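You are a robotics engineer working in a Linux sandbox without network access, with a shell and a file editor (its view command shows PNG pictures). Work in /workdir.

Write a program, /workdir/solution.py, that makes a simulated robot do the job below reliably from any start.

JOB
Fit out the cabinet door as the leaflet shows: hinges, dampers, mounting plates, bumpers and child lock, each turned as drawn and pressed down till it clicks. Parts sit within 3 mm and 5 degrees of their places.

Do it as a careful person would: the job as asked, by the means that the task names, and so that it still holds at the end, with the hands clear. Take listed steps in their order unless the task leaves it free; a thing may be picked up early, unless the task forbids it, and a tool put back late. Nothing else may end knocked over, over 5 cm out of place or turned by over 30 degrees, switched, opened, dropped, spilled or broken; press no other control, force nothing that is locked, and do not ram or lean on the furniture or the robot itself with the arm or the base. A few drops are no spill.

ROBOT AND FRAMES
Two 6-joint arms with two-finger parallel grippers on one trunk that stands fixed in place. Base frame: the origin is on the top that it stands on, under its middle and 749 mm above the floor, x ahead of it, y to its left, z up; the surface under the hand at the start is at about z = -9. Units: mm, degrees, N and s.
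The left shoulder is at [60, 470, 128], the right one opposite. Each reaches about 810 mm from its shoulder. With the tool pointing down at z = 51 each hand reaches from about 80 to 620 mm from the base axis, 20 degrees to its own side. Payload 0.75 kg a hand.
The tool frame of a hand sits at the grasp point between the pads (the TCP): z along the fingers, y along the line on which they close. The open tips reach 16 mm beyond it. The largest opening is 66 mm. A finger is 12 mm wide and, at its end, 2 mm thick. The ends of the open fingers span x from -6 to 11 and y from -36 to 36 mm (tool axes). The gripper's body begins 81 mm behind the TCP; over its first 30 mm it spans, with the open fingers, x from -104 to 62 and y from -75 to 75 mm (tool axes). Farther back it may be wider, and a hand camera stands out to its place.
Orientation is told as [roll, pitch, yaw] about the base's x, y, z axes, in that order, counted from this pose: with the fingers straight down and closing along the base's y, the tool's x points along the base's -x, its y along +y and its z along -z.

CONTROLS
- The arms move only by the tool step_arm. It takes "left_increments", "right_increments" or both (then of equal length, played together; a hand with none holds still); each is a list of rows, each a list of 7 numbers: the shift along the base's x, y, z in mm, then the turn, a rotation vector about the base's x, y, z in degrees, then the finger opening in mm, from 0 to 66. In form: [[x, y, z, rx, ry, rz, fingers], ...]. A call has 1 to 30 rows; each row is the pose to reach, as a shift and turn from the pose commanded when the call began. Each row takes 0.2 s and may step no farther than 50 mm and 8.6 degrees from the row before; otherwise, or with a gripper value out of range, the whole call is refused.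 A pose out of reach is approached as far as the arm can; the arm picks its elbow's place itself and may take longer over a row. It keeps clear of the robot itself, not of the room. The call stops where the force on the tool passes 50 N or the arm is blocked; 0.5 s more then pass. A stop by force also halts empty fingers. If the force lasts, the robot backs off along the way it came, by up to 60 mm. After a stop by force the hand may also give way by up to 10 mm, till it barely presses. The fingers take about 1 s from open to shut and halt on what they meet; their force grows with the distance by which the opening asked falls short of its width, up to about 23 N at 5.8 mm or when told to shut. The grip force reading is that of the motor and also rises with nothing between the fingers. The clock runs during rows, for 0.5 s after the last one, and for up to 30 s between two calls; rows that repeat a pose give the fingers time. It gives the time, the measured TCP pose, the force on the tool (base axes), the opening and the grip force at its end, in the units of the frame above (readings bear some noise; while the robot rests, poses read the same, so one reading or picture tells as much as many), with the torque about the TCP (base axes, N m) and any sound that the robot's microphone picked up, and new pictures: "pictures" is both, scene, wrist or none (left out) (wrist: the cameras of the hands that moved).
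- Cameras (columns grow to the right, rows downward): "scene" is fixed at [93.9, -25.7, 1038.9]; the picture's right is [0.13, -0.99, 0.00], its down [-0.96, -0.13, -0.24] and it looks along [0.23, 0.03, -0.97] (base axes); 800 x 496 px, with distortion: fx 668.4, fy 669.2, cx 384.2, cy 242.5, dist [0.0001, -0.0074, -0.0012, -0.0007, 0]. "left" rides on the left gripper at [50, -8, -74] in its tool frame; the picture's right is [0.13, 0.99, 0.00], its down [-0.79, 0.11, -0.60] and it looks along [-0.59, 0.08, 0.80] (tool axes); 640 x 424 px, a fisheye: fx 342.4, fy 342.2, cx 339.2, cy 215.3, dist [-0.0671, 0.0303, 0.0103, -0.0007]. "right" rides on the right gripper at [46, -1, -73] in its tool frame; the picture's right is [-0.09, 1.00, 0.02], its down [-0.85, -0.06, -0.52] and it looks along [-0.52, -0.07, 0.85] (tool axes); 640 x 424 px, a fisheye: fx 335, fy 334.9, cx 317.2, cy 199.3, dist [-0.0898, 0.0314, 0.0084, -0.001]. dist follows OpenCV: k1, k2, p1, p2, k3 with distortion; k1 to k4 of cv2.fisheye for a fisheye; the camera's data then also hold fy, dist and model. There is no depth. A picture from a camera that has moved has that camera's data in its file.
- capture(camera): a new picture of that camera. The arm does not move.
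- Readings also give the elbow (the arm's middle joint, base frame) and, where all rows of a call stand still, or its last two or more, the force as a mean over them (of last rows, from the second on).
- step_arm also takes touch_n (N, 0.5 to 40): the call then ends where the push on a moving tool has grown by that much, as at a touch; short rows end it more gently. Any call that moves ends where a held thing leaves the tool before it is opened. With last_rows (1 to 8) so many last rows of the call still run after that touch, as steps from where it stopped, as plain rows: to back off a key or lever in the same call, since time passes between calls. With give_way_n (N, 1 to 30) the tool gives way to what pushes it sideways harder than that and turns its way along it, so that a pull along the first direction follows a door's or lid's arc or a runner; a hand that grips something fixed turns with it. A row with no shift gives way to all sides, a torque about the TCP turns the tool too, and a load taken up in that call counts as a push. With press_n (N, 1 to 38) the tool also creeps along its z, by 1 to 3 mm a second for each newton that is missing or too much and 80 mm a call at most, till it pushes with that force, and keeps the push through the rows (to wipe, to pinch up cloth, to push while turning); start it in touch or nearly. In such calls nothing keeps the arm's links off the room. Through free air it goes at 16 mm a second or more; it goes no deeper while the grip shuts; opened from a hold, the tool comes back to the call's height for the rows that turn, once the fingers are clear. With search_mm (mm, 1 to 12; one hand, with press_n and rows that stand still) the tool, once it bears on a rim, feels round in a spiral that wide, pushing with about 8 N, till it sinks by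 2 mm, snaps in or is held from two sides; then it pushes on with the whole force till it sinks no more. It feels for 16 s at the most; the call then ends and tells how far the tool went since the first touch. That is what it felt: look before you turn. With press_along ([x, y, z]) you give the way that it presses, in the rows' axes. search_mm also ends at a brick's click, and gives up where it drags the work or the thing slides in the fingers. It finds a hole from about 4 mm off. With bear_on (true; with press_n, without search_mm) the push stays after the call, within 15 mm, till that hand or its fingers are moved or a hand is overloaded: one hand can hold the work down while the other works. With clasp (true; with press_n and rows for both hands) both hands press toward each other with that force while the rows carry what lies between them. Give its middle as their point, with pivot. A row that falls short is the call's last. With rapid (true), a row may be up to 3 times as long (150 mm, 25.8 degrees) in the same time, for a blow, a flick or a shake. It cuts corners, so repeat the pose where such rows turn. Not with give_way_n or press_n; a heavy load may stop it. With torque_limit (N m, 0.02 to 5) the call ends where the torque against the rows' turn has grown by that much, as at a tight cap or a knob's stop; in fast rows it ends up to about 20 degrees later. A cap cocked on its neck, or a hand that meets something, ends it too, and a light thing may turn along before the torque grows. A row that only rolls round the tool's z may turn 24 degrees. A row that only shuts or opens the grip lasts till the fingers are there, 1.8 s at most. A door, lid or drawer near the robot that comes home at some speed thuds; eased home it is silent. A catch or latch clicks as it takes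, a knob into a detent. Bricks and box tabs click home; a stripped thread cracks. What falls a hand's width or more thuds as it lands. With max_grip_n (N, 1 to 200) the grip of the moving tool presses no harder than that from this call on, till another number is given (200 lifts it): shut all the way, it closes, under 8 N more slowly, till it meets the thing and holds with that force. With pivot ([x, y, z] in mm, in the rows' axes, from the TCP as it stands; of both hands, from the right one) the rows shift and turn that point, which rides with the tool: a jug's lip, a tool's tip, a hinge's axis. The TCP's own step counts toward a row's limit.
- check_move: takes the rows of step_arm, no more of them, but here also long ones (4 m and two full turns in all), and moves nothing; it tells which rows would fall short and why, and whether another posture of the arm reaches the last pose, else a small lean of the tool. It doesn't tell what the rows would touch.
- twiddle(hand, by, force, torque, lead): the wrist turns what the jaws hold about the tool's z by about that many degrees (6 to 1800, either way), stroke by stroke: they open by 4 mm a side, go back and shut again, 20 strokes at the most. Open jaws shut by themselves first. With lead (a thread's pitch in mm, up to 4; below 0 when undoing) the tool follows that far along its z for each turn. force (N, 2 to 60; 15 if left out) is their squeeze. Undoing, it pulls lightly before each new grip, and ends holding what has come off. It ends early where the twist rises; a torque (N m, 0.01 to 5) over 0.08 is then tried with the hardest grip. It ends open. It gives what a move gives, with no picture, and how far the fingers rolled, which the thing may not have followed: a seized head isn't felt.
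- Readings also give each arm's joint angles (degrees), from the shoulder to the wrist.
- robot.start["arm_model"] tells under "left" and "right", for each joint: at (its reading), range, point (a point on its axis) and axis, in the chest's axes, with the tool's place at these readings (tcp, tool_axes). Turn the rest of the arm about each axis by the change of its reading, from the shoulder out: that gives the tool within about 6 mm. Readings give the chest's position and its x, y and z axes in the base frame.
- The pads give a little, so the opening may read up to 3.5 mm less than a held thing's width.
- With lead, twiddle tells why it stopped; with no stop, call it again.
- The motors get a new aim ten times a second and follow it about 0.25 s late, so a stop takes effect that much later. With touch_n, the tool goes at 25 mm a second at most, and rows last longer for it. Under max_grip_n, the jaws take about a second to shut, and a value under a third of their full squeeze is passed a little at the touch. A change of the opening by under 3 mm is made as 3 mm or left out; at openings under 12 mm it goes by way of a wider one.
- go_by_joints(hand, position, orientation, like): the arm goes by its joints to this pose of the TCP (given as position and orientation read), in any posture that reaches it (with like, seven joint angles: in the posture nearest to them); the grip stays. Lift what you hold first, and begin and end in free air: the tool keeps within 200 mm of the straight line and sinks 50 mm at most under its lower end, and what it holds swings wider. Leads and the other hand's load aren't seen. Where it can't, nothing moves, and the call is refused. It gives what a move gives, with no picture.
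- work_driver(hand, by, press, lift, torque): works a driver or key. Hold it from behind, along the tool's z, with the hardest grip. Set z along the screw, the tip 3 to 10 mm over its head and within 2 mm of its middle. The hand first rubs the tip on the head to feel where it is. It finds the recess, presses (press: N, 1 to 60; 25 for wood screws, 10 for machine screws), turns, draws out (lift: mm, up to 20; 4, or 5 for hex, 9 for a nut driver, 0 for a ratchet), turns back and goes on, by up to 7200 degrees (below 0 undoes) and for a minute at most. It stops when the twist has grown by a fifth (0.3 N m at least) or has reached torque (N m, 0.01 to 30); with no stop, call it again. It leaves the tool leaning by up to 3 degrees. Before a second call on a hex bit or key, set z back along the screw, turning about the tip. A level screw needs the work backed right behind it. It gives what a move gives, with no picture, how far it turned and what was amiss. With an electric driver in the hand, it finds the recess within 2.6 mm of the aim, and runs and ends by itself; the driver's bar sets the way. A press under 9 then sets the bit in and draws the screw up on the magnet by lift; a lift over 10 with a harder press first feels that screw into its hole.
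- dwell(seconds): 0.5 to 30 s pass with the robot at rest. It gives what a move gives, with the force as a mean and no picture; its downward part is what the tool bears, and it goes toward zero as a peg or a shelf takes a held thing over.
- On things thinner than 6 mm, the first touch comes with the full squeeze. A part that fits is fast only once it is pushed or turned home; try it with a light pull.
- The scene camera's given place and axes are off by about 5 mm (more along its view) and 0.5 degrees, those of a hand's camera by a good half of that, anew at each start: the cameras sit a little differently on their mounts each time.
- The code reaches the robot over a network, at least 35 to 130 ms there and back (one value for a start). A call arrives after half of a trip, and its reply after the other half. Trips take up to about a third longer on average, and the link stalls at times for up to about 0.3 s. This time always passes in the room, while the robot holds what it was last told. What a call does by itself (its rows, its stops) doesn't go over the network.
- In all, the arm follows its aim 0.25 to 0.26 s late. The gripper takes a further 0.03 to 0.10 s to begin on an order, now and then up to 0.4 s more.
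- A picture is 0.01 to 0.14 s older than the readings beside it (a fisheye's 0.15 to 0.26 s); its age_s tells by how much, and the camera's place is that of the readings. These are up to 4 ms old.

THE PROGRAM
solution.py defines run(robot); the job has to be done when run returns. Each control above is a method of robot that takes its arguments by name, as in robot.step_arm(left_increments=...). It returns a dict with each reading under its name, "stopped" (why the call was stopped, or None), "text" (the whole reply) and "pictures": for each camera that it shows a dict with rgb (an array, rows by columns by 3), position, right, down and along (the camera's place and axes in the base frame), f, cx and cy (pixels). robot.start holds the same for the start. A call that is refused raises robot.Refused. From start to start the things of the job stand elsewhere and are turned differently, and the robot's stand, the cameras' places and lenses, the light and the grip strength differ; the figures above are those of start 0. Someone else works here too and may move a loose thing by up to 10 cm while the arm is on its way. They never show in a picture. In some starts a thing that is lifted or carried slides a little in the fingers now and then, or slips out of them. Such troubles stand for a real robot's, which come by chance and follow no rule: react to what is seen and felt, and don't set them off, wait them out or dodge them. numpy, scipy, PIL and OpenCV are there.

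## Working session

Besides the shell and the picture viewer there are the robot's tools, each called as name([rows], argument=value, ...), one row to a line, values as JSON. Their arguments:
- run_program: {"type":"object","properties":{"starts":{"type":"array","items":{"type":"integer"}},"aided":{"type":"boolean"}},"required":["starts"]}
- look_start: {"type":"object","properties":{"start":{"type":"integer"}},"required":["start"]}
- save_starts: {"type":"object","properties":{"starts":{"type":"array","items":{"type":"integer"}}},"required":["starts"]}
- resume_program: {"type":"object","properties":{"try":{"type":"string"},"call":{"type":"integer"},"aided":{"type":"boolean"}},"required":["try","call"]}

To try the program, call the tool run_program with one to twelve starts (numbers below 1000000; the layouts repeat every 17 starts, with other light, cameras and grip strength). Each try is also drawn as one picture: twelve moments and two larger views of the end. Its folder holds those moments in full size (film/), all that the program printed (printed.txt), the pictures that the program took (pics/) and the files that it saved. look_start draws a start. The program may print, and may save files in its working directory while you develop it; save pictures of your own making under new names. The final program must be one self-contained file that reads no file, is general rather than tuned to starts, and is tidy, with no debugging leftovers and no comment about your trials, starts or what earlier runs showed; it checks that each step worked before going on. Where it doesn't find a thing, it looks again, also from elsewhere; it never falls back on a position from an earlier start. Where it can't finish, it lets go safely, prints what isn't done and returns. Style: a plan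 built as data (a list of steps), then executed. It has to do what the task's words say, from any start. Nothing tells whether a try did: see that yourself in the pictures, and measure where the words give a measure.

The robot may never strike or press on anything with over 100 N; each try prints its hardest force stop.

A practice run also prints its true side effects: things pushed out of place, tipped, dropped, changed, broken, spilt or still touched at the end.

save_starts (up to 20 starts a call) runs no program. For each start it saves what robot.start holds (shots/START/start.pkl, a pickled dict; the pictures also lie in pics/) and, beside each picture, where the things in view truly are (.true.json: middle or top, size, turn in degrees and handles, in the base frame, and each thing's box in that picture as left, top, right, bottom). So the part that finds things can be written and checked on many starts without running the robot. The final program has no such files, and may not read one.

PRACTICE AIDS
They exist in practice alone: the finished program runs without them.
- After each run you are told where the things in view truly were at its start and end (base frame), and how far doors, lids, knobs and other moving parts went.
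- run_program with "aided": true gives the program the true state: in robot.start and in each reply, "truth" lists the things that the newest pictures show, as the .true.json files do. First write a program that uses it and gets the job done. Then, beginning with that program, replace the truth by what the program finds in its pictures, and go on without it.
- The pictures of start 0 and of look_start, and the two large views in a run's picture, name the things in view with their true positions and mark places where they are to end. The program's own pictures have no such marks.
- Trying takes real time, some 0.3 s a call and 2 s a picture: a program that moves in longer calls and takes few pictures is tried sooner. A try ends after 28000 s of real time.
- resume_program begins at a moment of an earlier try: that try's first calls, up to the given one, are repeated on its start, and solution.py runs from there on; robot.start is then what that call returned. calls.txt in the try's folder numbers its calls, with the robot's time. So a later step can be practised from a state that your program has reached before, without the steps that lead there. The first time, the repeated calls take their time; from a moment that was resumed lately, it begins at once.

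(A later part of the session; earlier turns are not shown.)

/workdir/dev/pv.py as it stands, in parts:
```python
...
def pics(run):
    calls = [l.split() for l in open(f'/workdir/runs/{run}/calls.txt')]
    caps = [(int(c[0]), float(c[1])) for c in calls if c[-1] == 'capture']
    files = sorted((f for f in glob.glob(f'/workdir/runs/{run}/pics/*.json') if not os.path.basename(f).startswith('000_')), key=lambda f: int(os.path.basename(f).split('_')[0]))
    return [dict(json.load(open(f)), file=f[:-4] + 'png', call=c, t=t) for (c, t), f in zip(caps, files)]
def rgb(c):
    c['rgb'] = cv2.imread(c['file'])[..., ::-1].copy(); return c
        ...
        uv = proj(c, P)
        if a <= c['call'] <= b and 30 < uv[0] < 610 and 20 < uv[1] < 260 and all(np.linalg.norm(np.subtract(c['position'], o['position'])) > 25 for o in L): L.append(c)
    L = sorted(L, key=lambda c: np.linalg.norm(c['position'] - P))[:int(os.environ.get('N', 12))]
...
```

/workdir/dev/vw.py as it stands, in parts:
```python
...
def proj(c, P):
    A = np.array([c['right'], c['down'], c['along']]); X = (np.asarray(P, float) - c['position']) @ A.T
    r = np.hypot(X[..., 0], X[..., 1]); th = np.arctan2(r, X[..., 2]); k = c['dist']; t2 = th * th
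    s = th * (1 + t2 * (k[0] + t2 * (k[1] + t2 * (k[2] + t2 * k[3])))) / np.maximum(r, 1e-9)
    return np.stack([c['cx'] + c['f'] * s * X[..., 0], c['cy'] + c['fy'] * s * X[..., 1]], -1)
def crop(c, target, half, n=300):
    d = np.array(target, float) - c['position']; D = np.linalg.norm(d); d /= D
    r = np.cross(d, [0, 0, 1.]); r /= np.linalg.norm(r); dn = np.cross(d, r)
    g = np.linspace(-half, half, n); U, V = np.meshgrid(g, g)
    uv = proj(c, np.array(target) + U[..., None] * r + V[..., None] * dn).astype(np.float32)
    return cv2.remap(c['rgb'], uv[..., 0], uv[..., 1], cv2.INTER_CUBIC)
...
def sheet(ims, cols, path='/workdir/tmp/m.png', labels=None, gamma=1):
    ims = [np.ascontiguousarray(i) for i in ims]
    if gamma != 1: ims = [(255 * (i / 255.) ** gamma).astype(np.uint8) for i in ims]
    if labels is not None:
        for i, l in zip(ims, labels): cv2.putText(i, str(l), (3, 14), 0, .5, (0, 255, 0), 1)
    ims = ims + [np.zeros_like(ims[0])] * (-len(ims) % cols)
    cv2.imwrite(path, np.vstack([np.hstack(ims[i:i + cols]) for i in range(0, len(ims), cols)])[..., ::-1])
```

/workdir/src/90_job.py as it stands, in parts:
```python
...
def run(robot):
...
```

run_program(starts=[392,393,394,395,396,397])

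```text
start 392: the program ran to its end; ended at 2045 s after 1411 calls; force stops 0; side effects: none; picture: runs/053_start392/film.png
truly, at the start (base frame, mm): bored cabinet door middle [333.0, 44.0, 3.0], turned 173.0 degrees; cup hinge middle [366.0, 329.0, 42.0], turned -98.0 degrees; cup hinge middle [374.0, -216.0, 42.0], turned -103.0 degrees; hinge damper middle [421.0, 306.0, 3.0], turned -108.0 degrees; hinge damper middle [318.0, -155.0, 21.0], turned -130.0 degrees; mounting plate middle [321.0, 375.0, 41.0], turned 80.0 degrees; mounting plate middle [304.0, -220.0, 41.0], turned 84.0 degrees; door bumper middle [276.0, 446.0, 1.0], turned 82.0 degrees; door bumper middle [424.0, -123.0, 1.0], turned -146.0 degrees; child lock middle [167.0, -236.0, 6.0], turned 52.0 degrees; second hinge board middle [313.0, -202.0, 10.0], turned -103.0 degrees; first hinge board middle [303.0, 338.0, 10.0], turned -98.0 degrees
truly, at the end (base frame, mm): bored cabinet door middle [332.0, 44.0, 3.0], turned 172.0 degrees; cup hinge middle [236.0, -32.0, 39.0], turned 172.0 degrees; cup hinge middle [405.0, -55.0, 39.0], turned 173.0 degrees; hinge damper middle [238.0, -22.0, 20.0], turned 171.0 degrees; hinge damper middle [406.0, -45.0, 20.0], turned 173.0 degrees; mounting plate middle [233.0, -56.0, 59.0], turned 173.0 degrees; mounting plate middle [402.0, -79.0, 59.0], turned 172.0 degrees; door bumper middle [221.0, 153.0, 14.0], turned -119.0 degrees; door bumper middle [468.0, 119.0, 14.0], turned -36.0 degrees; child lock middle [343.0, 124.0, 27.0], turned 172.0 degrees; first hinge board middle [303.0, 338.0, 10.0], turned -98.0 degrees; second hinge board middle [312.0, -202.0, 10.0], turned -103.0 degrees
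fit the first damper: the damper is not where it was
fit the second bumper: the bumper has slid in the fingers
The door is fitted out.

start 393: the program ran to its end; ended at 1720 s after 1183 calls; force stops 0; side effects: none; picture: runs/053_start393/film.png
truly, at the start (base frame, mm): bored cabinet door middle [273.0, -39.0, 1.0], turned 86.0 degrees; cup hinge middle [378.0, 245.0, 43.0], turned -102.0 degrees; cup hinge middle [356.0, -301.0, 43.0], turned -91.0 degrees; hinge damper middle [255.0, 146.0, 1.0], turned 90.0 degrees; hinge damper middle [418.0, -269.0, 1.0], turned 89.0 degrees; mounting plate middle [315.0, 315.0, 41.0], turned -107.0 degrees; mounting plate middle [300.0, -338.0, 41.0], turned 91.0 degrees; door bumper middle [227.0, 225.0, 15.0], turned 117.0 degrees; door bumper middle [213.0, -247.0, 15.0], turned 149.0 degrees; child lock middle [211.0, -338.0, 30.0], turned -91.0 degrees; second hinge board middle [288.0, -299.0, 9.0], turned -91.0 degrees; first hinge board middle [312.0, 259.0, 9.0], turned -102.0 degrees; door leaflet middle [557.0, -181.0, 115.0], turned -96.0 degrees
truly, at the end (base frame, mm): bored cabinet door middle [270.0, -39.0, 1.0], turned 86.0 degrees; cup hinge middle [181.0, 59.0, 40.0], turned 86.0 degrees; cup hinge middle [169.0, -123.0, 40.0], turned 86.0 degrees; hinge damper middle [192.0, 58.0, 20.0], turned 86.0 degrees; hinge damper middle [180.0, -124.0, 20.0], turned 85.0 degrees; mounting plate middle [156.0, 61.0, 61.0], turned 87.0 degrees; mounting plate middle [143.0, -122.0, 61.0], turned 87.0 degrees; door bumper middle [379.0, 88.0, 12.0], turned -82.0 degrees; door bumper middle [361.0, -179.0, 12.0], turned 71.0 degrees; child lock middle [356.0, -44.0, 27.0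], turned 86.0 degrees; second hinge board middle [288.0, -299.0, 9.0], turned -91.0 degrees; first hinge board middle [311.0, 259.0, 9.0], turned -102.0 degrees; door leaflet middle [557.0, -181.0, 115.0], turned -96.0 degrees
The door is fitted out.

start 394: the program ran to its end; ended at 1607 s after 1128 calls; force stops 0; side effects: none; picture: runs/053_start394/film.png
truly, at the start (base frame, mm): bored cabinet door middle [313.0, 44.0, 4.0], turned -3.0 degrees; cup hinge middle [387.0, 293.0, 46.0], turned -103.0 degrees; cup hinge middle [357.0, -220.0, 46.0], turned -82.0 degrees; hinge damper middle [251.0, 181.0, 3.0], turned -49.0 degrees; hinge damper middle [243.0, -395.0, 3.0], turned -25.0 degrees; mounting plate middle [348.0, 340.0, 44.0], turned 51.0 degrees; mounting plate middle [307.0, -258.0, 44.0], turned 108.0 degrees; door bumper middle [236.0, 276.0, 18.0], turned -75.0 degrees; door bumper middle [216.0, -136.0, 1.0], turned -166.0 degrees; child lock middle [180.0, -382.0, 7.0], turned 177.0 degrees; first hinge board middle [322.0, 308.0, 12.0], turned -103.0 degrees; second hinge board middle [290.0, -228.0, 12.0], turned -84.0 degrees
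truly, at the end (base frame, mm): bored cabinet door middle [313.0, 44.0, 4.0], turned -4.0 degrees; cup hinge middle [409.0, 133.0, 43.0], turned -3.0 degrees; cup hinge middle [228.0, 144.0, 43.0], turned -3.0 degrees; hinge damper middle [227.0, 133.0, 23.0], turned -4.0 degrees; hinge damper middle [409.0, 122.0, 23.0], turned -3.0 degrees; mounting plate middle [411.0, 158.0, 63.0], turned -4.0 degrees; mounting plate middle [229.0, 170.0, 63.0], turned -4.0 degrees; door bumper middle [173.0, -47.0, 15.0], turned 23.0 degrees; door bumper middle [440.0, -63.0, 15.0], turned -76.0 degrees; child lock middle [307.0, -42.0, 30.0], turned -4.0 degrees; first hinge board middle [321.0, 308.0, 12.0], turned -103.0 degrees; second hinge board middle [290.0, -228.0, 12.0], turned -84.0 degrees
The door is fitted out.

start 395: the program ran to its end; ended at 1850 s after 1358 calls; force stops 0; side effects: none; picture: runs/053_start395/film.png
truly, at the start (base frame, mm): bored cabinet door middle [320.0, 14.0, 4.0], turned -88.0 degrees; cup hinge middle [336.0, 267.0, 44.0], turned -90.0 degrees; cup hinge middle [379.0, -280.0, 44.0], turned -90.0 degrees; hinge damper middle [365.0, 407.0, 2.0], turned -176.0 degrees; hinge damper middle [381.0, -180.0, 5.0], turned -15.0 degrees; mounting plate middle [283.0, 317.0, 42.0], turned 93.0 degrees; mounting plate middle [299.0, -339.0, 42.0], turned 73.0 degrees; door bumper middle [198.0, 220.0, 17.0], turned -66.0 degrees; door bumper middle [241.0, -232.0, 17.0], turned -24.0 degrees; child lock middle [325.0, -409.0, 6.0], turned -11.0 degrees; first hinge board middle [272.0, 268.0, 11.0], turned -90.0 degrees; second hinge board middle [314.0, -280.0, 11.0], turned -90.0 degrees
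truly, at the end (base frame, mm): bored cabinet door middle [320.0, 15.0, 4.0], turned -87.0 degrees; cup hinge middle [406.0, 107.0, 41.0], turned -87.0 degrees; cup hinge middle [415.0, -68.0, 41.0], turned -87.0 degrees; hinge damper middle [396.0, 106.0, 22.0], turned -88.0 degrees; hinge damper middle [405.0, -68.0, 22.0], turned -87.0 degrees; mounting plate middle [431.0, 108.0, 61.0], turned -87.0 degrees; mounting plate middle [439.0, -66.0, 61.0], turned -87.0 degrees; door bumper middle [219.0, 138.0, 15.0], turned -65.0 degrees; door bumper middle [231.0, -118.0, 15.0], turned -129.0 degrees; child lock middle [237.0, 11.0, 29.0], turned -87.0 degrees; second hinge board middle [313.0, -281.0, 11.0], turned -90.0 degrees; first hinge board middle [271.0, 268.0, 11.0], turned -91.0 degrees
fit the first damper: the damper does not go in
fit the first damper: the damper does not go in
The door is fitted out.

start 396: the program ran to its end; ended at 1909 s after 1275 calls; force stops 0; side effects: none; picture: runs/053_start396/film.png
truly, at the start (base frame, mm): bored cabinet door middle [379.0, 40.0, 3.0], turned -90.0 degrees; cup hinge middle [466.0, 365.0, 47.0], turned -82.0 degrees; cup hinge middle [432.0, -236.0, 47.0], turned -94.0 degrees; hinge damper middle [420.0, 214.0, 4.0], turned 91.0 degrees; hinge damper middle [361.0, -138.0, 32.0], turned 35.0 degrees; mounting plate middle [400.0, 388.0, 46.0], turned 78.0 degrees; mounting plate middle [369.0, -273.0, 46.0], turned 82.0 degrees; door bumper middle [489.0, -308.0, 0.0], turned 132.0 degrees; child lock middle [227.0, -366.0, 6.0], turned 1.0 degrees; second hinge board middle [360.0, -234.0, 12.0], turned -92.0 degrees; door leaflet middle [627.0, -59.0, 115.0],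 turned -93.0 degrees; first hinge board middle [395.0, 355.0, 12.0], turned -82.0 degrees
truly, at the end (base frame, mm): bored cabinet door middle [379.0, 39.0, 3.0], turned -90.0 degrees; cup hinge middle [480.0, 136.0, 44.0], turned -90.0 degrees; cup hinge middle [480.0, -57.0, 44.0], turned -90.0 degrees; hinge damper middle [469.0, 136.0, 23.0], turned -90.0 degrees; hinge damper middle [468.0, -57.0, 23.0], turned -91.0 degrees; mounting plate middle [507.0, 135.0, 66.0], turned -92.0 degrees; mounting plate middle [507.0, -57.0, 66.0], turned -90.0 degrees; door bumper middle [274.0, 181.0, 15.0], turned 43.0 degrees; door bumper middle [274.0, -102.0, 15.0], turned 86.0 degrees; child lock middle [288.0, 40.0, 31.0], turned -90.0 degrees; first hinge board middle [395.0, 355.0, 12.0], turned -82.0 degrees; second hinge board middle [359.0, -234.0, 12.0], turned -92.0 degrees
fit the first damper: the damper has slid in the fingers
fit the first damper: the damper has slid in the fingers
The door is fitted out.

start 397: the program ran to its end; ended at 2111 s after 1477 calls; force stops 0; side effects: none; picture: runs/053_start397/film.png
truly, at the start (base frame, mm): bored cabinet door middle [350.0, 85.0, 4.0], turned -82.0 degrees; cup hinge middle [406.0, 355.0, 45.0], turned -85.0 degrees; cup hinge middle [453.0, -193.0, 45.0], turned -87.0 degrees; hinge damper middle [181.0, 277.0, 7.0], turned -71.0 degrees; hinge damper middle [250.0, -291.0, 7.0], turned -71.0 degrees; mounting plate middle [319.0, 408.0, 44.0], turned 72.0 degrees; mounting plate middle [396.0, -226.0, 44.0], turned 96.0 degrees; door bumper middle [363.0, 453.0, 0.0], turned 70.0 degrees; door bumper middle [410.0, -90.0, 0.0], turned 82.0 degrees; child lock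 middle [499.0, -277.0, 32.0], turned -123.0 degrees; second hinge board middle [386.0, -198.0, 11.0], turned -85.0 degrees; first hinge board middle [338.0, 350.0, 11.0], turned -85.0 degrees
truly, at the end (base frame, mm): bored cabinet door middle [350.0, 85.0, 4.0], turned -81.0 degrees; cup hinge middle [430.0, 188.0, 42.0], turned -81.0 degrees; cup hinge middle [457.0, 9.0, 42.0], turned -82.0 degrees; hinge damper middle [446.0, 8.0, 22.0], turned -81.0 degrees; mounting plate middle [455.0, 192.0, 63.0], turned -82.0 degrees; mounting plate middle [482.0, 13.0, 63.0], turned -82.0 degrees; door bumper middle [233.0, 201.0, 15.0], turned -106.0 degrees; door bumper middle [272.0, -62.0, 15.0], turned -44.0 degrees; child lock middle [265.0, 72.0, 30.0], turned -81.0 degrees; first hinge board middle [338.0, 350.0, 11.0], turned -85.0 degrees; second hinge board middle [385.0, -198.0, 11.0], turned -85.0 degrees
fit the child lock: the lock has slid in the fingers
The door is fitted out.
```

```bash
cd /workdir; export OMP_NUM_THREADS=1; cd dev; python - <<'EOF'
from pv import *
def some(run,P,half,a,b,n,step=25):
    L=[]
    for c in pics(run):
        uv=proj(c,P)
        if a<=c['call']<=b and 60<uv[0]<580 and 20<uv[1]<230 and all(np.linalg.norm(np.subtract(c['position'],o['position']))>step for o in L): L.append(c)
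    L=sorted(sorted(L,key=lambda c:np.linalg.norm(c['position']-np.array(P)))[:n],key=lambda c:c['call'])
    return [crop(rgb(c),P,half) for c in L],['%s %d'%(run[-3:],c['call']) for c in L]
a,la=some('053_start397',(419,186,22),40,900,1500,4); b,lb=some('053_start395',(396,106,18),35,330,760,8,0)
sheet(a+b,4,labels=la+lb,gamma=.7)
EOF
```

```text
(no output)
```

View /workdir/tmp/m.png

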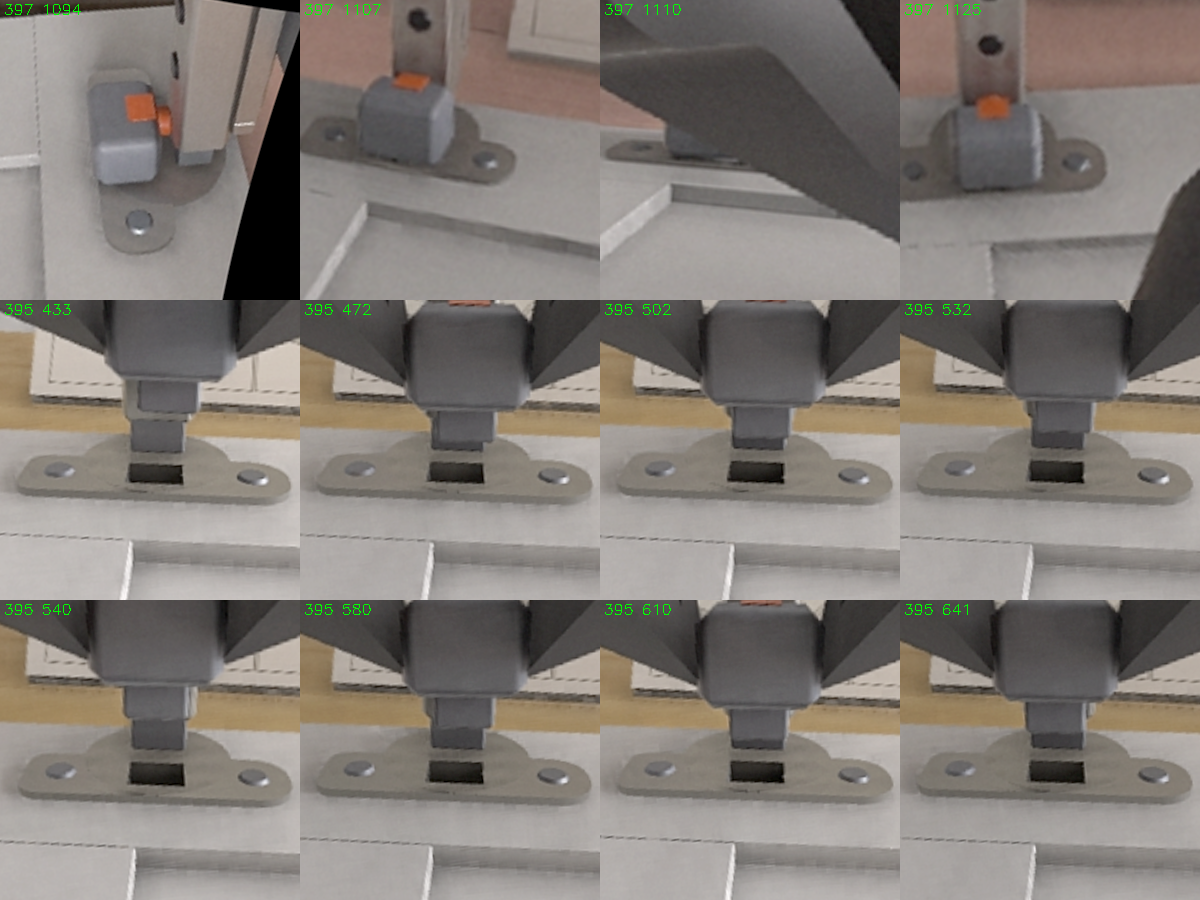

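View /workdir/runs/053_start397/film.png

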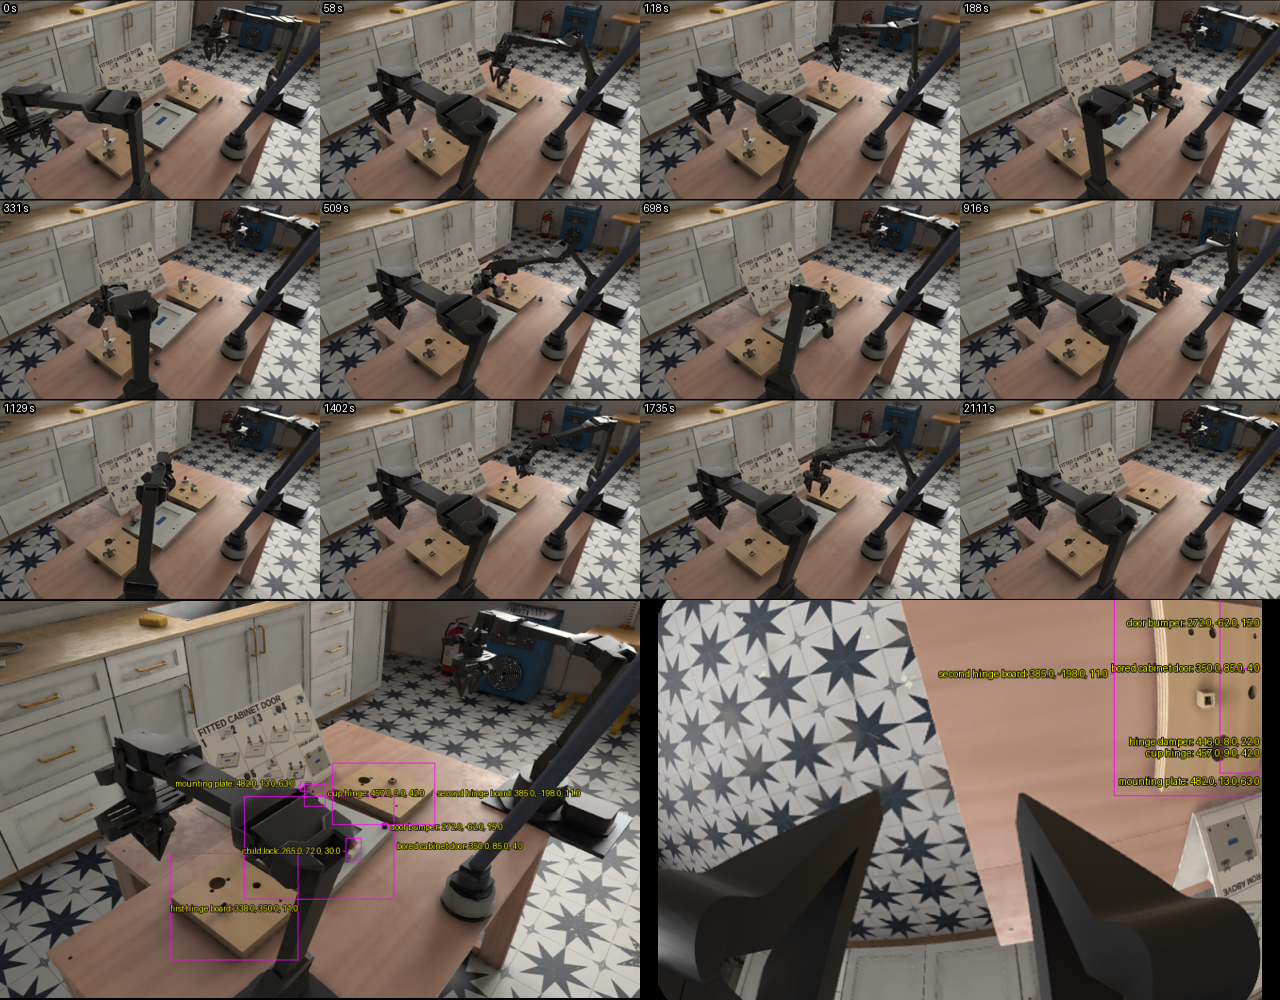

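save_starts(starts=[395])

```text
shots/395: start.pkl, pics/000_scene.true.json, pics/000_right.true.json, pics/000_left.true.json
```

```bash
cd /workdir && export OMP_NUM_THREADS=1 OPENBLAS_NUM_THREADS=1; python dev/j1.py 053_start395 385 760 | cut -c1-200
```

```text
215 215
     S1.5 S0.9 S1.0 S1.0 S1.1 S1.0 S0.8 S1.5 S4.5 G0.8 S5.6 S1.2 D1.0 D1.1
398 pic 441 left [384.5 421.   78.2] [   8.3    1.   118.7    0.5   59.5 -135.7] tilt 1
     S3.2 D1.2
401 pic 444 left [353.7 427.8  79.2] [  8.1  -4.5 125.1   0.1  58.7 -50.4] tilt 1
     S3.3 D1.0
404 pic 448 left [342.5 393.1  78.5] [ 15.2  -4.9 125.7   0.   58.9  46.9] tilt 0
     S3.2 D1.1
407 pic 451 left [376.6 383.1  80.3] [ 15.3   0.9 118.4   0.1  60.1 131.9] tilt 1
     S9.1 S1.6 D1.1 D1.1
412 pic 456 left [364.9 382.  130.6] [ 28.4   1.5 110.2 -20.1  80.1 -52.5] tilt 23
     S1.9 D1.1 D1.1
416 pic 460 left [363.9 381.4  45.1] [ 28.5   9.5 118.3 -21.7  64.9 -46.9] tilt 22
     S1.0 S1.0 S1.1 S1.0 S1.0 S1.0 S1.0 S1.4 S2.0 D1.0
427 pic 472 left [365.  394.2  51.9] [ 26.4   8.1 118.8 -21.9  65.4 -48.4] tilt 22
     S7.4 D1.0
430 pic 475 left [373.1 100.5 142.2] [ 68.   16.  101.9 -62.8  59.  102.7] tilt 54
     S1.9 D1.1
433 pic 478 left [373.9 100.2  60.4] [ 67.9  24.7 106.3 -70.6  53.5 117. ] tilt 54
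     S1.6 S1.3 S1.0 S1.0 S0.7 S1.0 S0.8 S0.9 S1.2 S1.0 S1.0 S0.9 S1.2 S0.9 S0.9 S1.2 S1.2 S1.0 S0.9 S1.0 S0.8 S0.9 S1.2 S1.2 S1.0 S0.9 S1.0 S0.8 S0.9 S1.2 S1.4 S1.0 S0.9 S1.0 S1.2 S0.9 S1.2 D1.1
472 pic 518 left [378.2 101.1  54. ] [ 66.2  24.7 105.3 -66.2  50.9 113.1] tilt 50
     S1.3 S1.1 S1.0 S0.9 S1.3 S0.9 S1.2 S1.3 S0.9 S1.0 S0.9 S0.8 S1.0 S1.2 S1.4 S1.1 S1.2 S1.1 S0.9 S1.0 S1.2 S1.4 S1.0 S0.9 S1.1 S0.7 S1.0 S1.2 D1.0
502 pic 549 left [379.4 101.8  55. ] [ 65.9  24.7 104.6 -64.7  51.2 111.4] tilt 49
     S1.5 S1.0 S0.9 S1.0 S1.4 S0.9 S1.3 S1.4 S0.9 S1.0 S1.0 S0.7 S1.0 S1.2 S1.4 S1.0 S0.9 S1.1 S0.8 S0.9 S1.2 S1.2 S1.0 S0.9 S1.0 S0.8 S0.9 S1.2 D1.1
532 pic 580 left [380.6 101.4  55.8] [ 65.8  24.7 104.4 -64.8  51.3 111. ] tilt 49
     D1.2
534 pic 582 left [380.6 101.4  55.8] [ 65.8  24.7 104.4 -64.8  51.3 111. ] tilt 49
     S4.2 D1.0
537 pic 585 left [371.6 105.  141.9] [ 66.6  15.3  99.8 -55.2  59.5  96.5] tilt 49
     S2.0 D1.1
540 pic 588 left [373.1 102.8  62.5] [ 66.6  23.4 104.8 -63.1  52.5 110.2] tilt 49
     S1.6 S1.0 S0.9 S1.0 S1.2 S0.7 S0.8 S0.7 S1.1 S1.2 S1.0 S1.0 S0.9 S1.0 S0.8 S0.9 S1.2 S1.4 S1.0 S0.9 S1.0 S0.8 S0.9 S1.2 S1.4 S1.0 S0.9 S1.0 S1.2 S0.9 S1.2 S1.2 S1.0 S0.9 S1.0 S1.4 S0.9 S1.2 D1.1
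580 pic 629 left [380.4 101.8  56.8] [ 65.7  24.3 104.9 -65.3  50.8 112.1] tilt 49
     S1.4 S1.1 S1.0 S1.0 S0.9 S1.0 S1.2 S1.4 S1.0 S1.0 S1.0 S1.1 S1.0 S1.2 S1.2 S0.9 S1.0 S1.0 S1.2 S0.9 S1.2 S1.2 S1.0 S0.9 S1.0 S1.3 S0.9 S1.2 D1.1
610 pic 660 left [380.3 102.8  54. ] [ 65.7  24.7 104.8 -65.   50.9 111.7] tilt 49
     S1.4 S0.9 S1.0 S0.9 S1.2 S1.0 S1.1 S1.3 S0.9 S1.0 S0.9 S1.0 S1.0 S1.1 S1.2 S1.1 S1.0 S0.9 S1.2 S1.0 S1.1 S1.4 S1.0 S1.0 S0.9 S0.8 S1.0 S1.2 D1.0 D1.1
641 pic 691 left [379.9 103.5  55.9] [ 65.7  24.5 104.7 -64.5  51.4 111.2] tilt 49
     D1.2
643 pic 693 left [379.9 103.5  55.9] [ 65.7  24.5 104.7 -64.5  51.4 111.2] tilt 49
     S7.6 D1.0
646 pic 697 left [319.8   3.1 144.2] [ 55.9  22.6  78.1  15.6  60.1 139.3] tilt 24
     S2.2 D1.1 D1.0
650 pic 701 left [321.2   2.1  56.4] [ 55.9  28.2  86.5  18.6  46.7 134.5] tilt 24
     S1.1 S1.0 S0.9 S1.0 S0.8 S0.7 S0.8 S0.7 S0.8 S1.0 S1.3 S1.6 S5.3 G0.8 S5.0 D1.1 D1.0
668 pic 719 right [301.2  26.6  93.5] [ 64.3  41.1  53.1  -0.7  82.8 137.5] tilt 3
     S3.3 D1.1
671 pic 722 right [293.9  -4.   93.3] [63.5 33.4 66.6 -0.4 76.8 52.2] tilt 3
     S3.5 D1.1 D1.0
675 pic 726 right [326.4 -17.4  92.5] [ 59.8  34.2  65.4  -0.8  77.2 -41.5] tilt 3
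     S3.2 D1.1
678 pic 729 right [336.4  11.7  93.6] [  60.3   41.6   52.    -0.5   82.9 -125.8] tilt 3
     S8.8 S2.3 G0.8 S4.9 D1.0
684 pic 736 left [317.9  16.5 132.3] [ 53.2  16.9  92.5  27.2  45.5 -53. ] tilt 34
     S1.9 D1.0
687 pic 739 left [321.9  17.5  60.3] [ 52.8  22.8  98.5  34.7  35.  -63.4] tilt 34
     S1.1 S0.9 S1.0 S1.0 S0.9 S1.0 S1.0 S1.6 S2.1 D1.1
698 pic 750 left [319.4  -2.4  70.5] [ 54.6  24.   94.5  32.3  36.  -59. ] tilt 35
     S6.4 D1.1
701 pic 753 left [371.8  99.6 135.7] [ 64.8  15.2  98.3 -48.2  56.6 -91.6] tilt 43
     S2.2 D1.1
704 pic 756 left [372.3  99.5  52.5] [ 64.7  23.2 104.  -56.4  48.2 -77.7] tilt 43
     S1.6 S1.1 S1.0 S1.0 S0.7 S0.8 S0.8 S0.7 S1.0 S1.4 S1.0 S1.0 S0.9 S1.0 S0.8 S1.0 S0.8 S0.9 S1.0 S1.8 S1.6 S3.8 D1.1
728 pic 781 left [421.  105.9 102.4] [  45.1   32.8   66.     0.3   80.2 -134.4] tilt 1
     S5.3 D1.1 D1.0
732 pic 785 left [402.4 140.7  95.6] [ 37.6  26.9  78.5  15.4  76.9 -35.3] tilt 15
     S2.7 D1.0 D1.1
736 pic 789 left [370.  103.5 100.2] [49.5 25.8 78.   0.6 74.9 44.7] tilt 1
     S2.5 D1.0
739 pic 792 left [380.5  82.  100.8] [ 50.2  30.8  69.6   0.6  78.7 105. ] tilt 1
     S6.5 D1.1
742 pic 795 left [388.3  99.3 142.1] [ 55.7  21.9  78.4 -19.1  72.  -19.3] tilt 20
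     S1.7 D1.1
745 pic 798 left [387.9  96.6  75.9] [ 55.8  25.9  85.1 -20.3  62.  -15.7] tilt 20
```

```bash
cd /workdir && cmp solution.py tmp/final_v10.py && echo same && wc solution.py && ls tmp | head -50
```

```text
same
  2353  14251 115463 solution.py
005_start14.pkl
005_start2.pkl
a.png
b1.txt
b7.pkl
cal2_102.pkl
cal2_103.pkl
cal2_104.pkl
cal2_105.pkl
cal2_106.pkl
cal2_107.pkl
cal2_108.pkl
cal2_110.pkl
cal2_111.pkl
cal2_112.pkl
cal2_113.pkl
cal2_114.pkl
cal2_115.pkl
cal2_116.pkl
cal2_117.pkl
cal2_118.pkl
cal2_7.pkl
cal_2868_2055.pkl
cal_3459_3112.pkl
cal_3471_2826.pkl
cal_3490_2426.pkl
cal_3506_2637.pkl
cal_3855_2660.pkl
cal_3938_3437.pkl
cal_3939_2920.pkl
cal_3940_3318.pkl
cal_3941_2482.pkl
cal_3948_2543.pkl
cal_3950_2519.pkl
cal_3954_2739.pkl
cal_3960_2965.pkl
cal_3961_2889.pkl
cal_3965_2520.pkl
cal_4116_2982.pkl
det_102.pkl
det_103.pkl
det_108.pkl
det_110.pkl
det_112.pkl
det_114.pkl
det_116.pkl
det_117.pkl
det_118.pkl
det_7.pkl
doorobs.pkl
```

run_program(starts=[398,399,400,401,402,403])

```text
start 398: the program ran to its end; ended at 1877 s after 1292 calls; force stops 0; side effects: none; picture: runs/055_start398/film.png
truly, at the start (base frame, mm): bored cabinet door middle [345.0, 53.0, 2.0], turned -85.0 degrees; cup hinge middle [248.0, 416.0, 15.0], turned -30.0 degrees; cup hinge middle [449.0, -217.0, 45.0], turned -83.0 degrees; hinge damper middle [418.0, 247.0, 25.0], turned 48.0 degrees; hinge damper middle [366.0, -174.0, 22.0], turned 174.0 degrees; mounting plate middle [307.0, 354.0, 44.0], turned -85.0 degrees; mounting plate middle [383.0, -245.0, 44.0], turned 106.0 degrees; door bumper middle [440.0, 272.0, -2.0], turned -165.0 degrees; door bumper middle [438.0, -113.0, -1.0], turned -72.0 degrees; child lock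 middle [304.0, -279.0, 32.0], turned -83.0 degrees; second hinge board middle [378.0, -226.0, 10.0], turned -83.0 degrees; door leaflet middle [616.0, 60.0, 115.0], turned -86.0 degrees; first hinge board middle [307.0, 312.0, 10.0], turned -85.0 degrees
truly, at the end (base frame, mm): bored cabinet door middle [345.0, 53.0, 2.0], turned -85.0 degrees; cup hinge middle [436.0, 158.0, 42.0], turned -84.0 degrees; cup hinge middle [453.0, -33.0, 42.0], turned -85.0 degrees; hinge damper middle [425.0, 157.0, 21.0], turned -85.0 degrees; hinge damper middle [442.0, -34.0, 21.0], turned -85.0 degrees; mounting plate middle [463.0, 160.0, 64.0], turned -86.0 degrees; mounting plate middle [480.0, -31.0, 64.0], turned -85.0 degrees; door bumper middle [228.0, 184.0, 13.0], turned -140.0 degrees; door bumper middle [254.0, -96.0, 13.0], turned 162.0 degrees; child lock middle [255.0, 45.0, 29.0], turned -85.0 degrees; first hinge board middle [307.0, 312.0, 10.0], turned -85.0 degrees; second hinge board middle [378.0, -226.0, 10.0], turned -83.0 degrees
fit the first bumper: the bumper has slid in the fingers
The door is fitted out.

start 399: the program ran to its end; ended at 1903 s after 1287 calls; force stops 0; side effects: none; picture: runs/055_start399/film.png
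truly, at the start (base frame, mm): bored cabinet door middle [377.0, 76.0, 4.0], turned -179.0 degrees; cup hinge middle [396.0, 374.0, 48.0], turned -89.0 degrees; cup hinge middle [417.0, -232.0, 48.0], turned -96.0 degrees; hinge damper middle [463.0, 350.0, 5.0], turned -2.0 degrees; hinge damper middle [355.0, -362.0, 5.0], turned -13.0 degrees; mounting plate middle [349.0, 409.0, 46.0], turned 72.0 degrees; mounting plate middle [360.0, -245.0, 46.0], turned 69.0 degrees; door bumper middle [361.0, 220.0, 1.0], turned 74.0 degrees; door bumper middle [346.0, -172.0, 16.0], turned -174.0 degrees; child lock middle [288.0, -336.0, 7.0], turned -126.0 degrees; second hinge board middle [347.0, -224.0, 12.0], turned -96.0 degrees; door leaflet middle [644.0, 11.0, 117.0], turned -90.0 degrees; first hinge board middle [325.0, 373.0, 12.0], turned -89.0 degrees
truly, at the end (base frame, mm): bored cabinet door middle [376.0, 73.0, 4.0], turned -178.0 degrees; cup hinge middle [284.0, -30.0, 45.0], turned -178.0 degrees; cup hinge middle [475.0, -23.0, 45.0], turned -178.0 degrees; hinge damper middle [474.0, -12.0, 24.0], turned -178.0 degrees; hinge damper middle [284.0, -18.0, 24.0], turned -178.0 degrees; mounting plate middle [475.0, -50.0, 66.0], turned -179.0 degrees; mounting plate middle [285.0, -56.0, 66.0], turned -178.0 degrees; door bumper middle [512.0, 181.0, 16.0], turned 91.0 degrees; door bumper middle [233.0, 172.0, 16.0], turned -147.0 degrees; child lock middle [373.0, 163.0, 31.0], turned -178.0 degrees; first hinge board middle [325.0, 373.0, 12.0], turned -89.0 degrees; second hinge board middle [346.0, -224.0, 12.0], turned -96.0 degrees
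fit the first damper: the damper has slid in the fingers
fit the child lock: the lock has slid in the fingers
The door is fitted out.

start 400: the program ran to its end; ended at 2063 s after 1385 calls; force stops 0; side effects: none; picture: runs/055_start400/film.png
truly, at the start (base frame, mm): bored cabinet door middle [334.0, 38.0, 2.0], turned -83.0 degrees; cup hinge middle [387.0, 347.0, 43.0], turned -75.0 degrees; cup hinge middle [420.0, -217.0, 43.0], turned -76.0 degrees; hinge damper middle [219.0, 421.0, 2.0], turned 66.0 degrees; hinge damper middle [463.0, -140.0, 2.0], turned -7.0 degrees; mounting plate middle [312.0, 387.0, 41.0], turned 100.0 degrees; mounting plate middle [358.0, -289.0, 41.0], turned 91.0 degrees; door bumper middle [225.0, 234.0, -2.0], turned -110.0 degrees; door bumper middle [232.0, -242.0, -2.0], turned 115.0 degrees; child lock middle [237.0, -325.0, 4.0], turned 89.0 degrees; second hinge board middle [355.0, -233.0, 9.0], turned -76.0 degrees; first hinge board middle [322.0, 330.0, 9.0], turned -75.0 degrees
truly, at the end (base frame, mm): bored cabinet door middle [334.0, 38.0, 2.0], turned -83.0 degrees; cup hinge middle [416.0, 139.0, 40.0], turned -83.0 degrees; cup hinge middle [438.0, -41.0, 40.0], turned -83.0 degrees; hinge damper middle [406.0, 137.0, 20.0], turned -83.0 degrees; hinge damper middle [427.0, -42.0, 20.0], turned -83.0 degrees; mounting plate middle [441.0, 142.0, 61.0], turned -82.0 degrees; mounting plate middle [463.0, -38.0, 61.0], turned -84.0 degrees; door bumper middle [220.0, 157.0, 13.0], turned 31.0 degrees; door bumper middle [252.0, -106.0, 13.0], turned -29.0 degrees; child lock middle [249.0, 27.0, 27.0], turned -83.0 degrees; first hinge board middle [322.0, 330.0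, 9.0], turned -75.0 degrees; second hinge board middle [355.0, -233.0, 9.0], turned -76.0 degrees
fit the first damper: the left arm stopped: it does not get where it should
The door is fitted out.

start 401: the program ran to its end; ended at 1855 s after 1287 calls; force stops 0; side effects: none; picture: runs/055_start401/film.png
truly, at the start (base frame, mm): bored cabinet door middle [194.0, 27.0, 9.0], turned -98.0 degrees; cup hinge middle [350.0, 311.0, 48.0], turned -94.0 degrees; cup hinge middle [315.0, -230.0, 48.0], turned -92.0 degrees; hinge damper middle [400.0, 224.0, 9.0], turned -22.0 degrees; hinge damper middle [188.0, -331.0, 9.0], turned 171.0 degrees; mounting plate middle [296.0, 335.0, 47.0], turned 74.0 degrees; mounting plate middle [245.0, -288.0, 47.0], turned 104.0 degrees; door bumper middle [244.0, 412.0, 6.0], turned -14.0 degrees; door bumper middle [371.0, -283.0, 6.0], turned 24.0 degrees; child lock middle [179.0, -264.0, 36.0], turned -92.0 degrees; first hinge board middle [286.0, 314.0, 16.0], turned -93.0 degrees; second hinge board middle [252.0, -228.0, 16.0], turned -92.0 degrees
truly, at the end (base frame, mm): bored cabinet door middle [194.0, 27.0, 9.0], turned -98.0 degrees; cup hinge middle [293.0, 100.0, 45.0], turned -98.0 degrees; cup hinge middle [271.0, -69.0, 45.0], turned -97.0 degrees; hinge damper middle [283.0, 102.0, 26.0], turned -97.0 degrees; hinge damper middle [261.0, -68.0, 26.0], turned -97.0 degrees; mounting plate middle [317.0, 97.0, 65.0], turned -98.0 degrees; mounting plate middle [295.0, -72.0, 65.0], turned -97.0 degrees; door bumper middle [118.0, 164.0, 20.0], turned 43.0 degrees; door bumper middle [85.0, -85.0, 20.0], turned 28.0 degrees; child lock middle [114.0, 38.0, 33.0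], turned -97.0 degrees; first hinge board middle [286.0, 314.0, 16.0], turned -93.0 degrees; second hinge board middle [252.0, -228.0, 16.0], turned -92.0 degrees
fit the first bumper: the bumper is not where it was
The door is fitted out.

start 402: the program ran to its end; ended at 2077 s after 1446 calls; force stops 0; side effects: none; picture: runs/055_start402/film.png
truly, at the start (base frame, mm): bored cabinet door middle [292.0, 25.0, 2.0], turned -92.0 degrees; cup hinge middle [379.0, 305.0, 44.0], turned -97.0 degrees; cup hinge middle [349.0, -267.0, 44.0], turned -107.0 degrees; hinge damper middle [309.0, 445.0, 2.0], turned 18.0 degrees; hinge damper middle [161.0, -212.0, 2.0], turned -109.0 degrees; mounting plate middle [326.0, 337.0, 42.0], turned 93.0 degrees; mounting plate middle [279.0, -258.0, 42.0], turned 85.0 degrees; door bumper middle [229.0, 272.0, 16.0], turned 110.0 degrees; door bumper middle [229.0, -338.0, -2.0], turned -55.0 degrees; child lock middle [198.0, -264.0, 31.0], turned -107.0 degrees; second hinge board middle [283.0, -247.0, 10.0], turned -107.0 degrees; first hinge board middle [311.0, 313.0, 10.0], turned -97.0 degrees
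truly, at the end (base frame, mm): bored cabinet door middle [293.0, 25.0, 2.0], turned -92.0 degrees; cup hinge middle [392.0, 113.0, 41.0], turned -92.0 degrees; cup hinge middle [385.0, -71.0, 41.0], turned -92.0 degrees; hinge damper middle [381.0, 114.0, 20.0], turned -91.0 degrees; hinge damper middle [374.0, -70.0, 20.0], turned -92.0 degrees; mounting plate middle [417.0, 113.0, 62.0], turned -91.0 degrees; mounting plate middle [411.0, -72.0, 62.0], turned -92.0 degrees; door bumper middle [197.0, 163.0, 13.0], turned -160.0 degrees; door bumper middle [188.0, -107.0, 13.0], turned 54.0 degrees; child lock middle [206.0, 28.0, 28.0], turned -93.0 degrees; first hinge board middle [311.0, 313.0, 10.0], turned -97.0 degrees; second hinge board middle [283.0, -247.0, 10.0], turned -107.0 degrees
fit the second bumper: the right arm stopped: it does not get where it should
fit the second bumper: the bumper does not go in
The door is fitted out.

start 403: the program ran to its end; ended at 1849 s after 1218 calls; force stops 0; side effects: none; picture: runs/055_start403/film.png
truly, at the start (base frame, mm): bored cabinet door middle [403.0, 64.0, 5.0], turned -82.0 degrees; cup hinge middle [361.0, 346.0, 46.0], turned -88.0 degrees; cup hinge middle [434.0, -216.0, 46.0], turned -83.0 degrees; hinge damper middle [288.0, 293.0, 24.0], turned 111.0 degrees; hinge damper middle [508.0, -194.0, 8.0], turned 136.0 degrees; mounting plate middle [277.0, 369.0, 45.0], turned 94.0 degrees; mounting plate middle [375.0, -270.0, 45.0], turned 91.0 degrees; door bumper middle [430.0, 346.0, 1.0], turned 71.0 degrees; door bumper middle [332.0, -126.0, 1.0], turned 41.0 degrees; child lock middle [295.0, -269.0, 34.0], turned -85.0 degrees; second hinge board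 middle [367.0, -222.0, 12.0], turned -85.0 degrees; door leaflet middle [640.0, 24.0, 121.0], turned -84.0 degrees; first hinge board middle [293.0, 344.0, 12.0], turned -88.0 degrees
truly, at the end (base frame, mm): bored cabinet door middle [402.0, 64.0, 5.0], turned -82.0 degrees; cup hinge middle [484.0, 166.0, 43.0], turned -83.0 degrees; cup hinge middle [508.0, -14.0, 43.0], turned -82.0 degrees; hinge damper middle [473.0, 165.0, 23.0], turned -83.0 degrees; hinge damper middle [497.0, -16.0, 23.0], turned -81.0 degrees; mounting plate middle [509.0, 170.0, 64.0], turned -82.0 degrees; mounting plate middle [533.0, -11.0, 64.0], turned -82.0 degrees; door bumper middle [286.0, 183.0, 16.0], turned 44.0 degrees; door bumper middle [321.0, -82.0, 16.0], turned 91.0 degrees; child lock middle [317.0, 52.0, 31.0], turned -83.0 degrees; first hinge board middle [293.0, 344.0, 12.0], turned -88.0 degrees; second hinge board middle [367.0, -222.0, 12.0], turned -85.0 degrees
fit the second bumper: the bumper has slid in the fingers
The door is fitted out.
```

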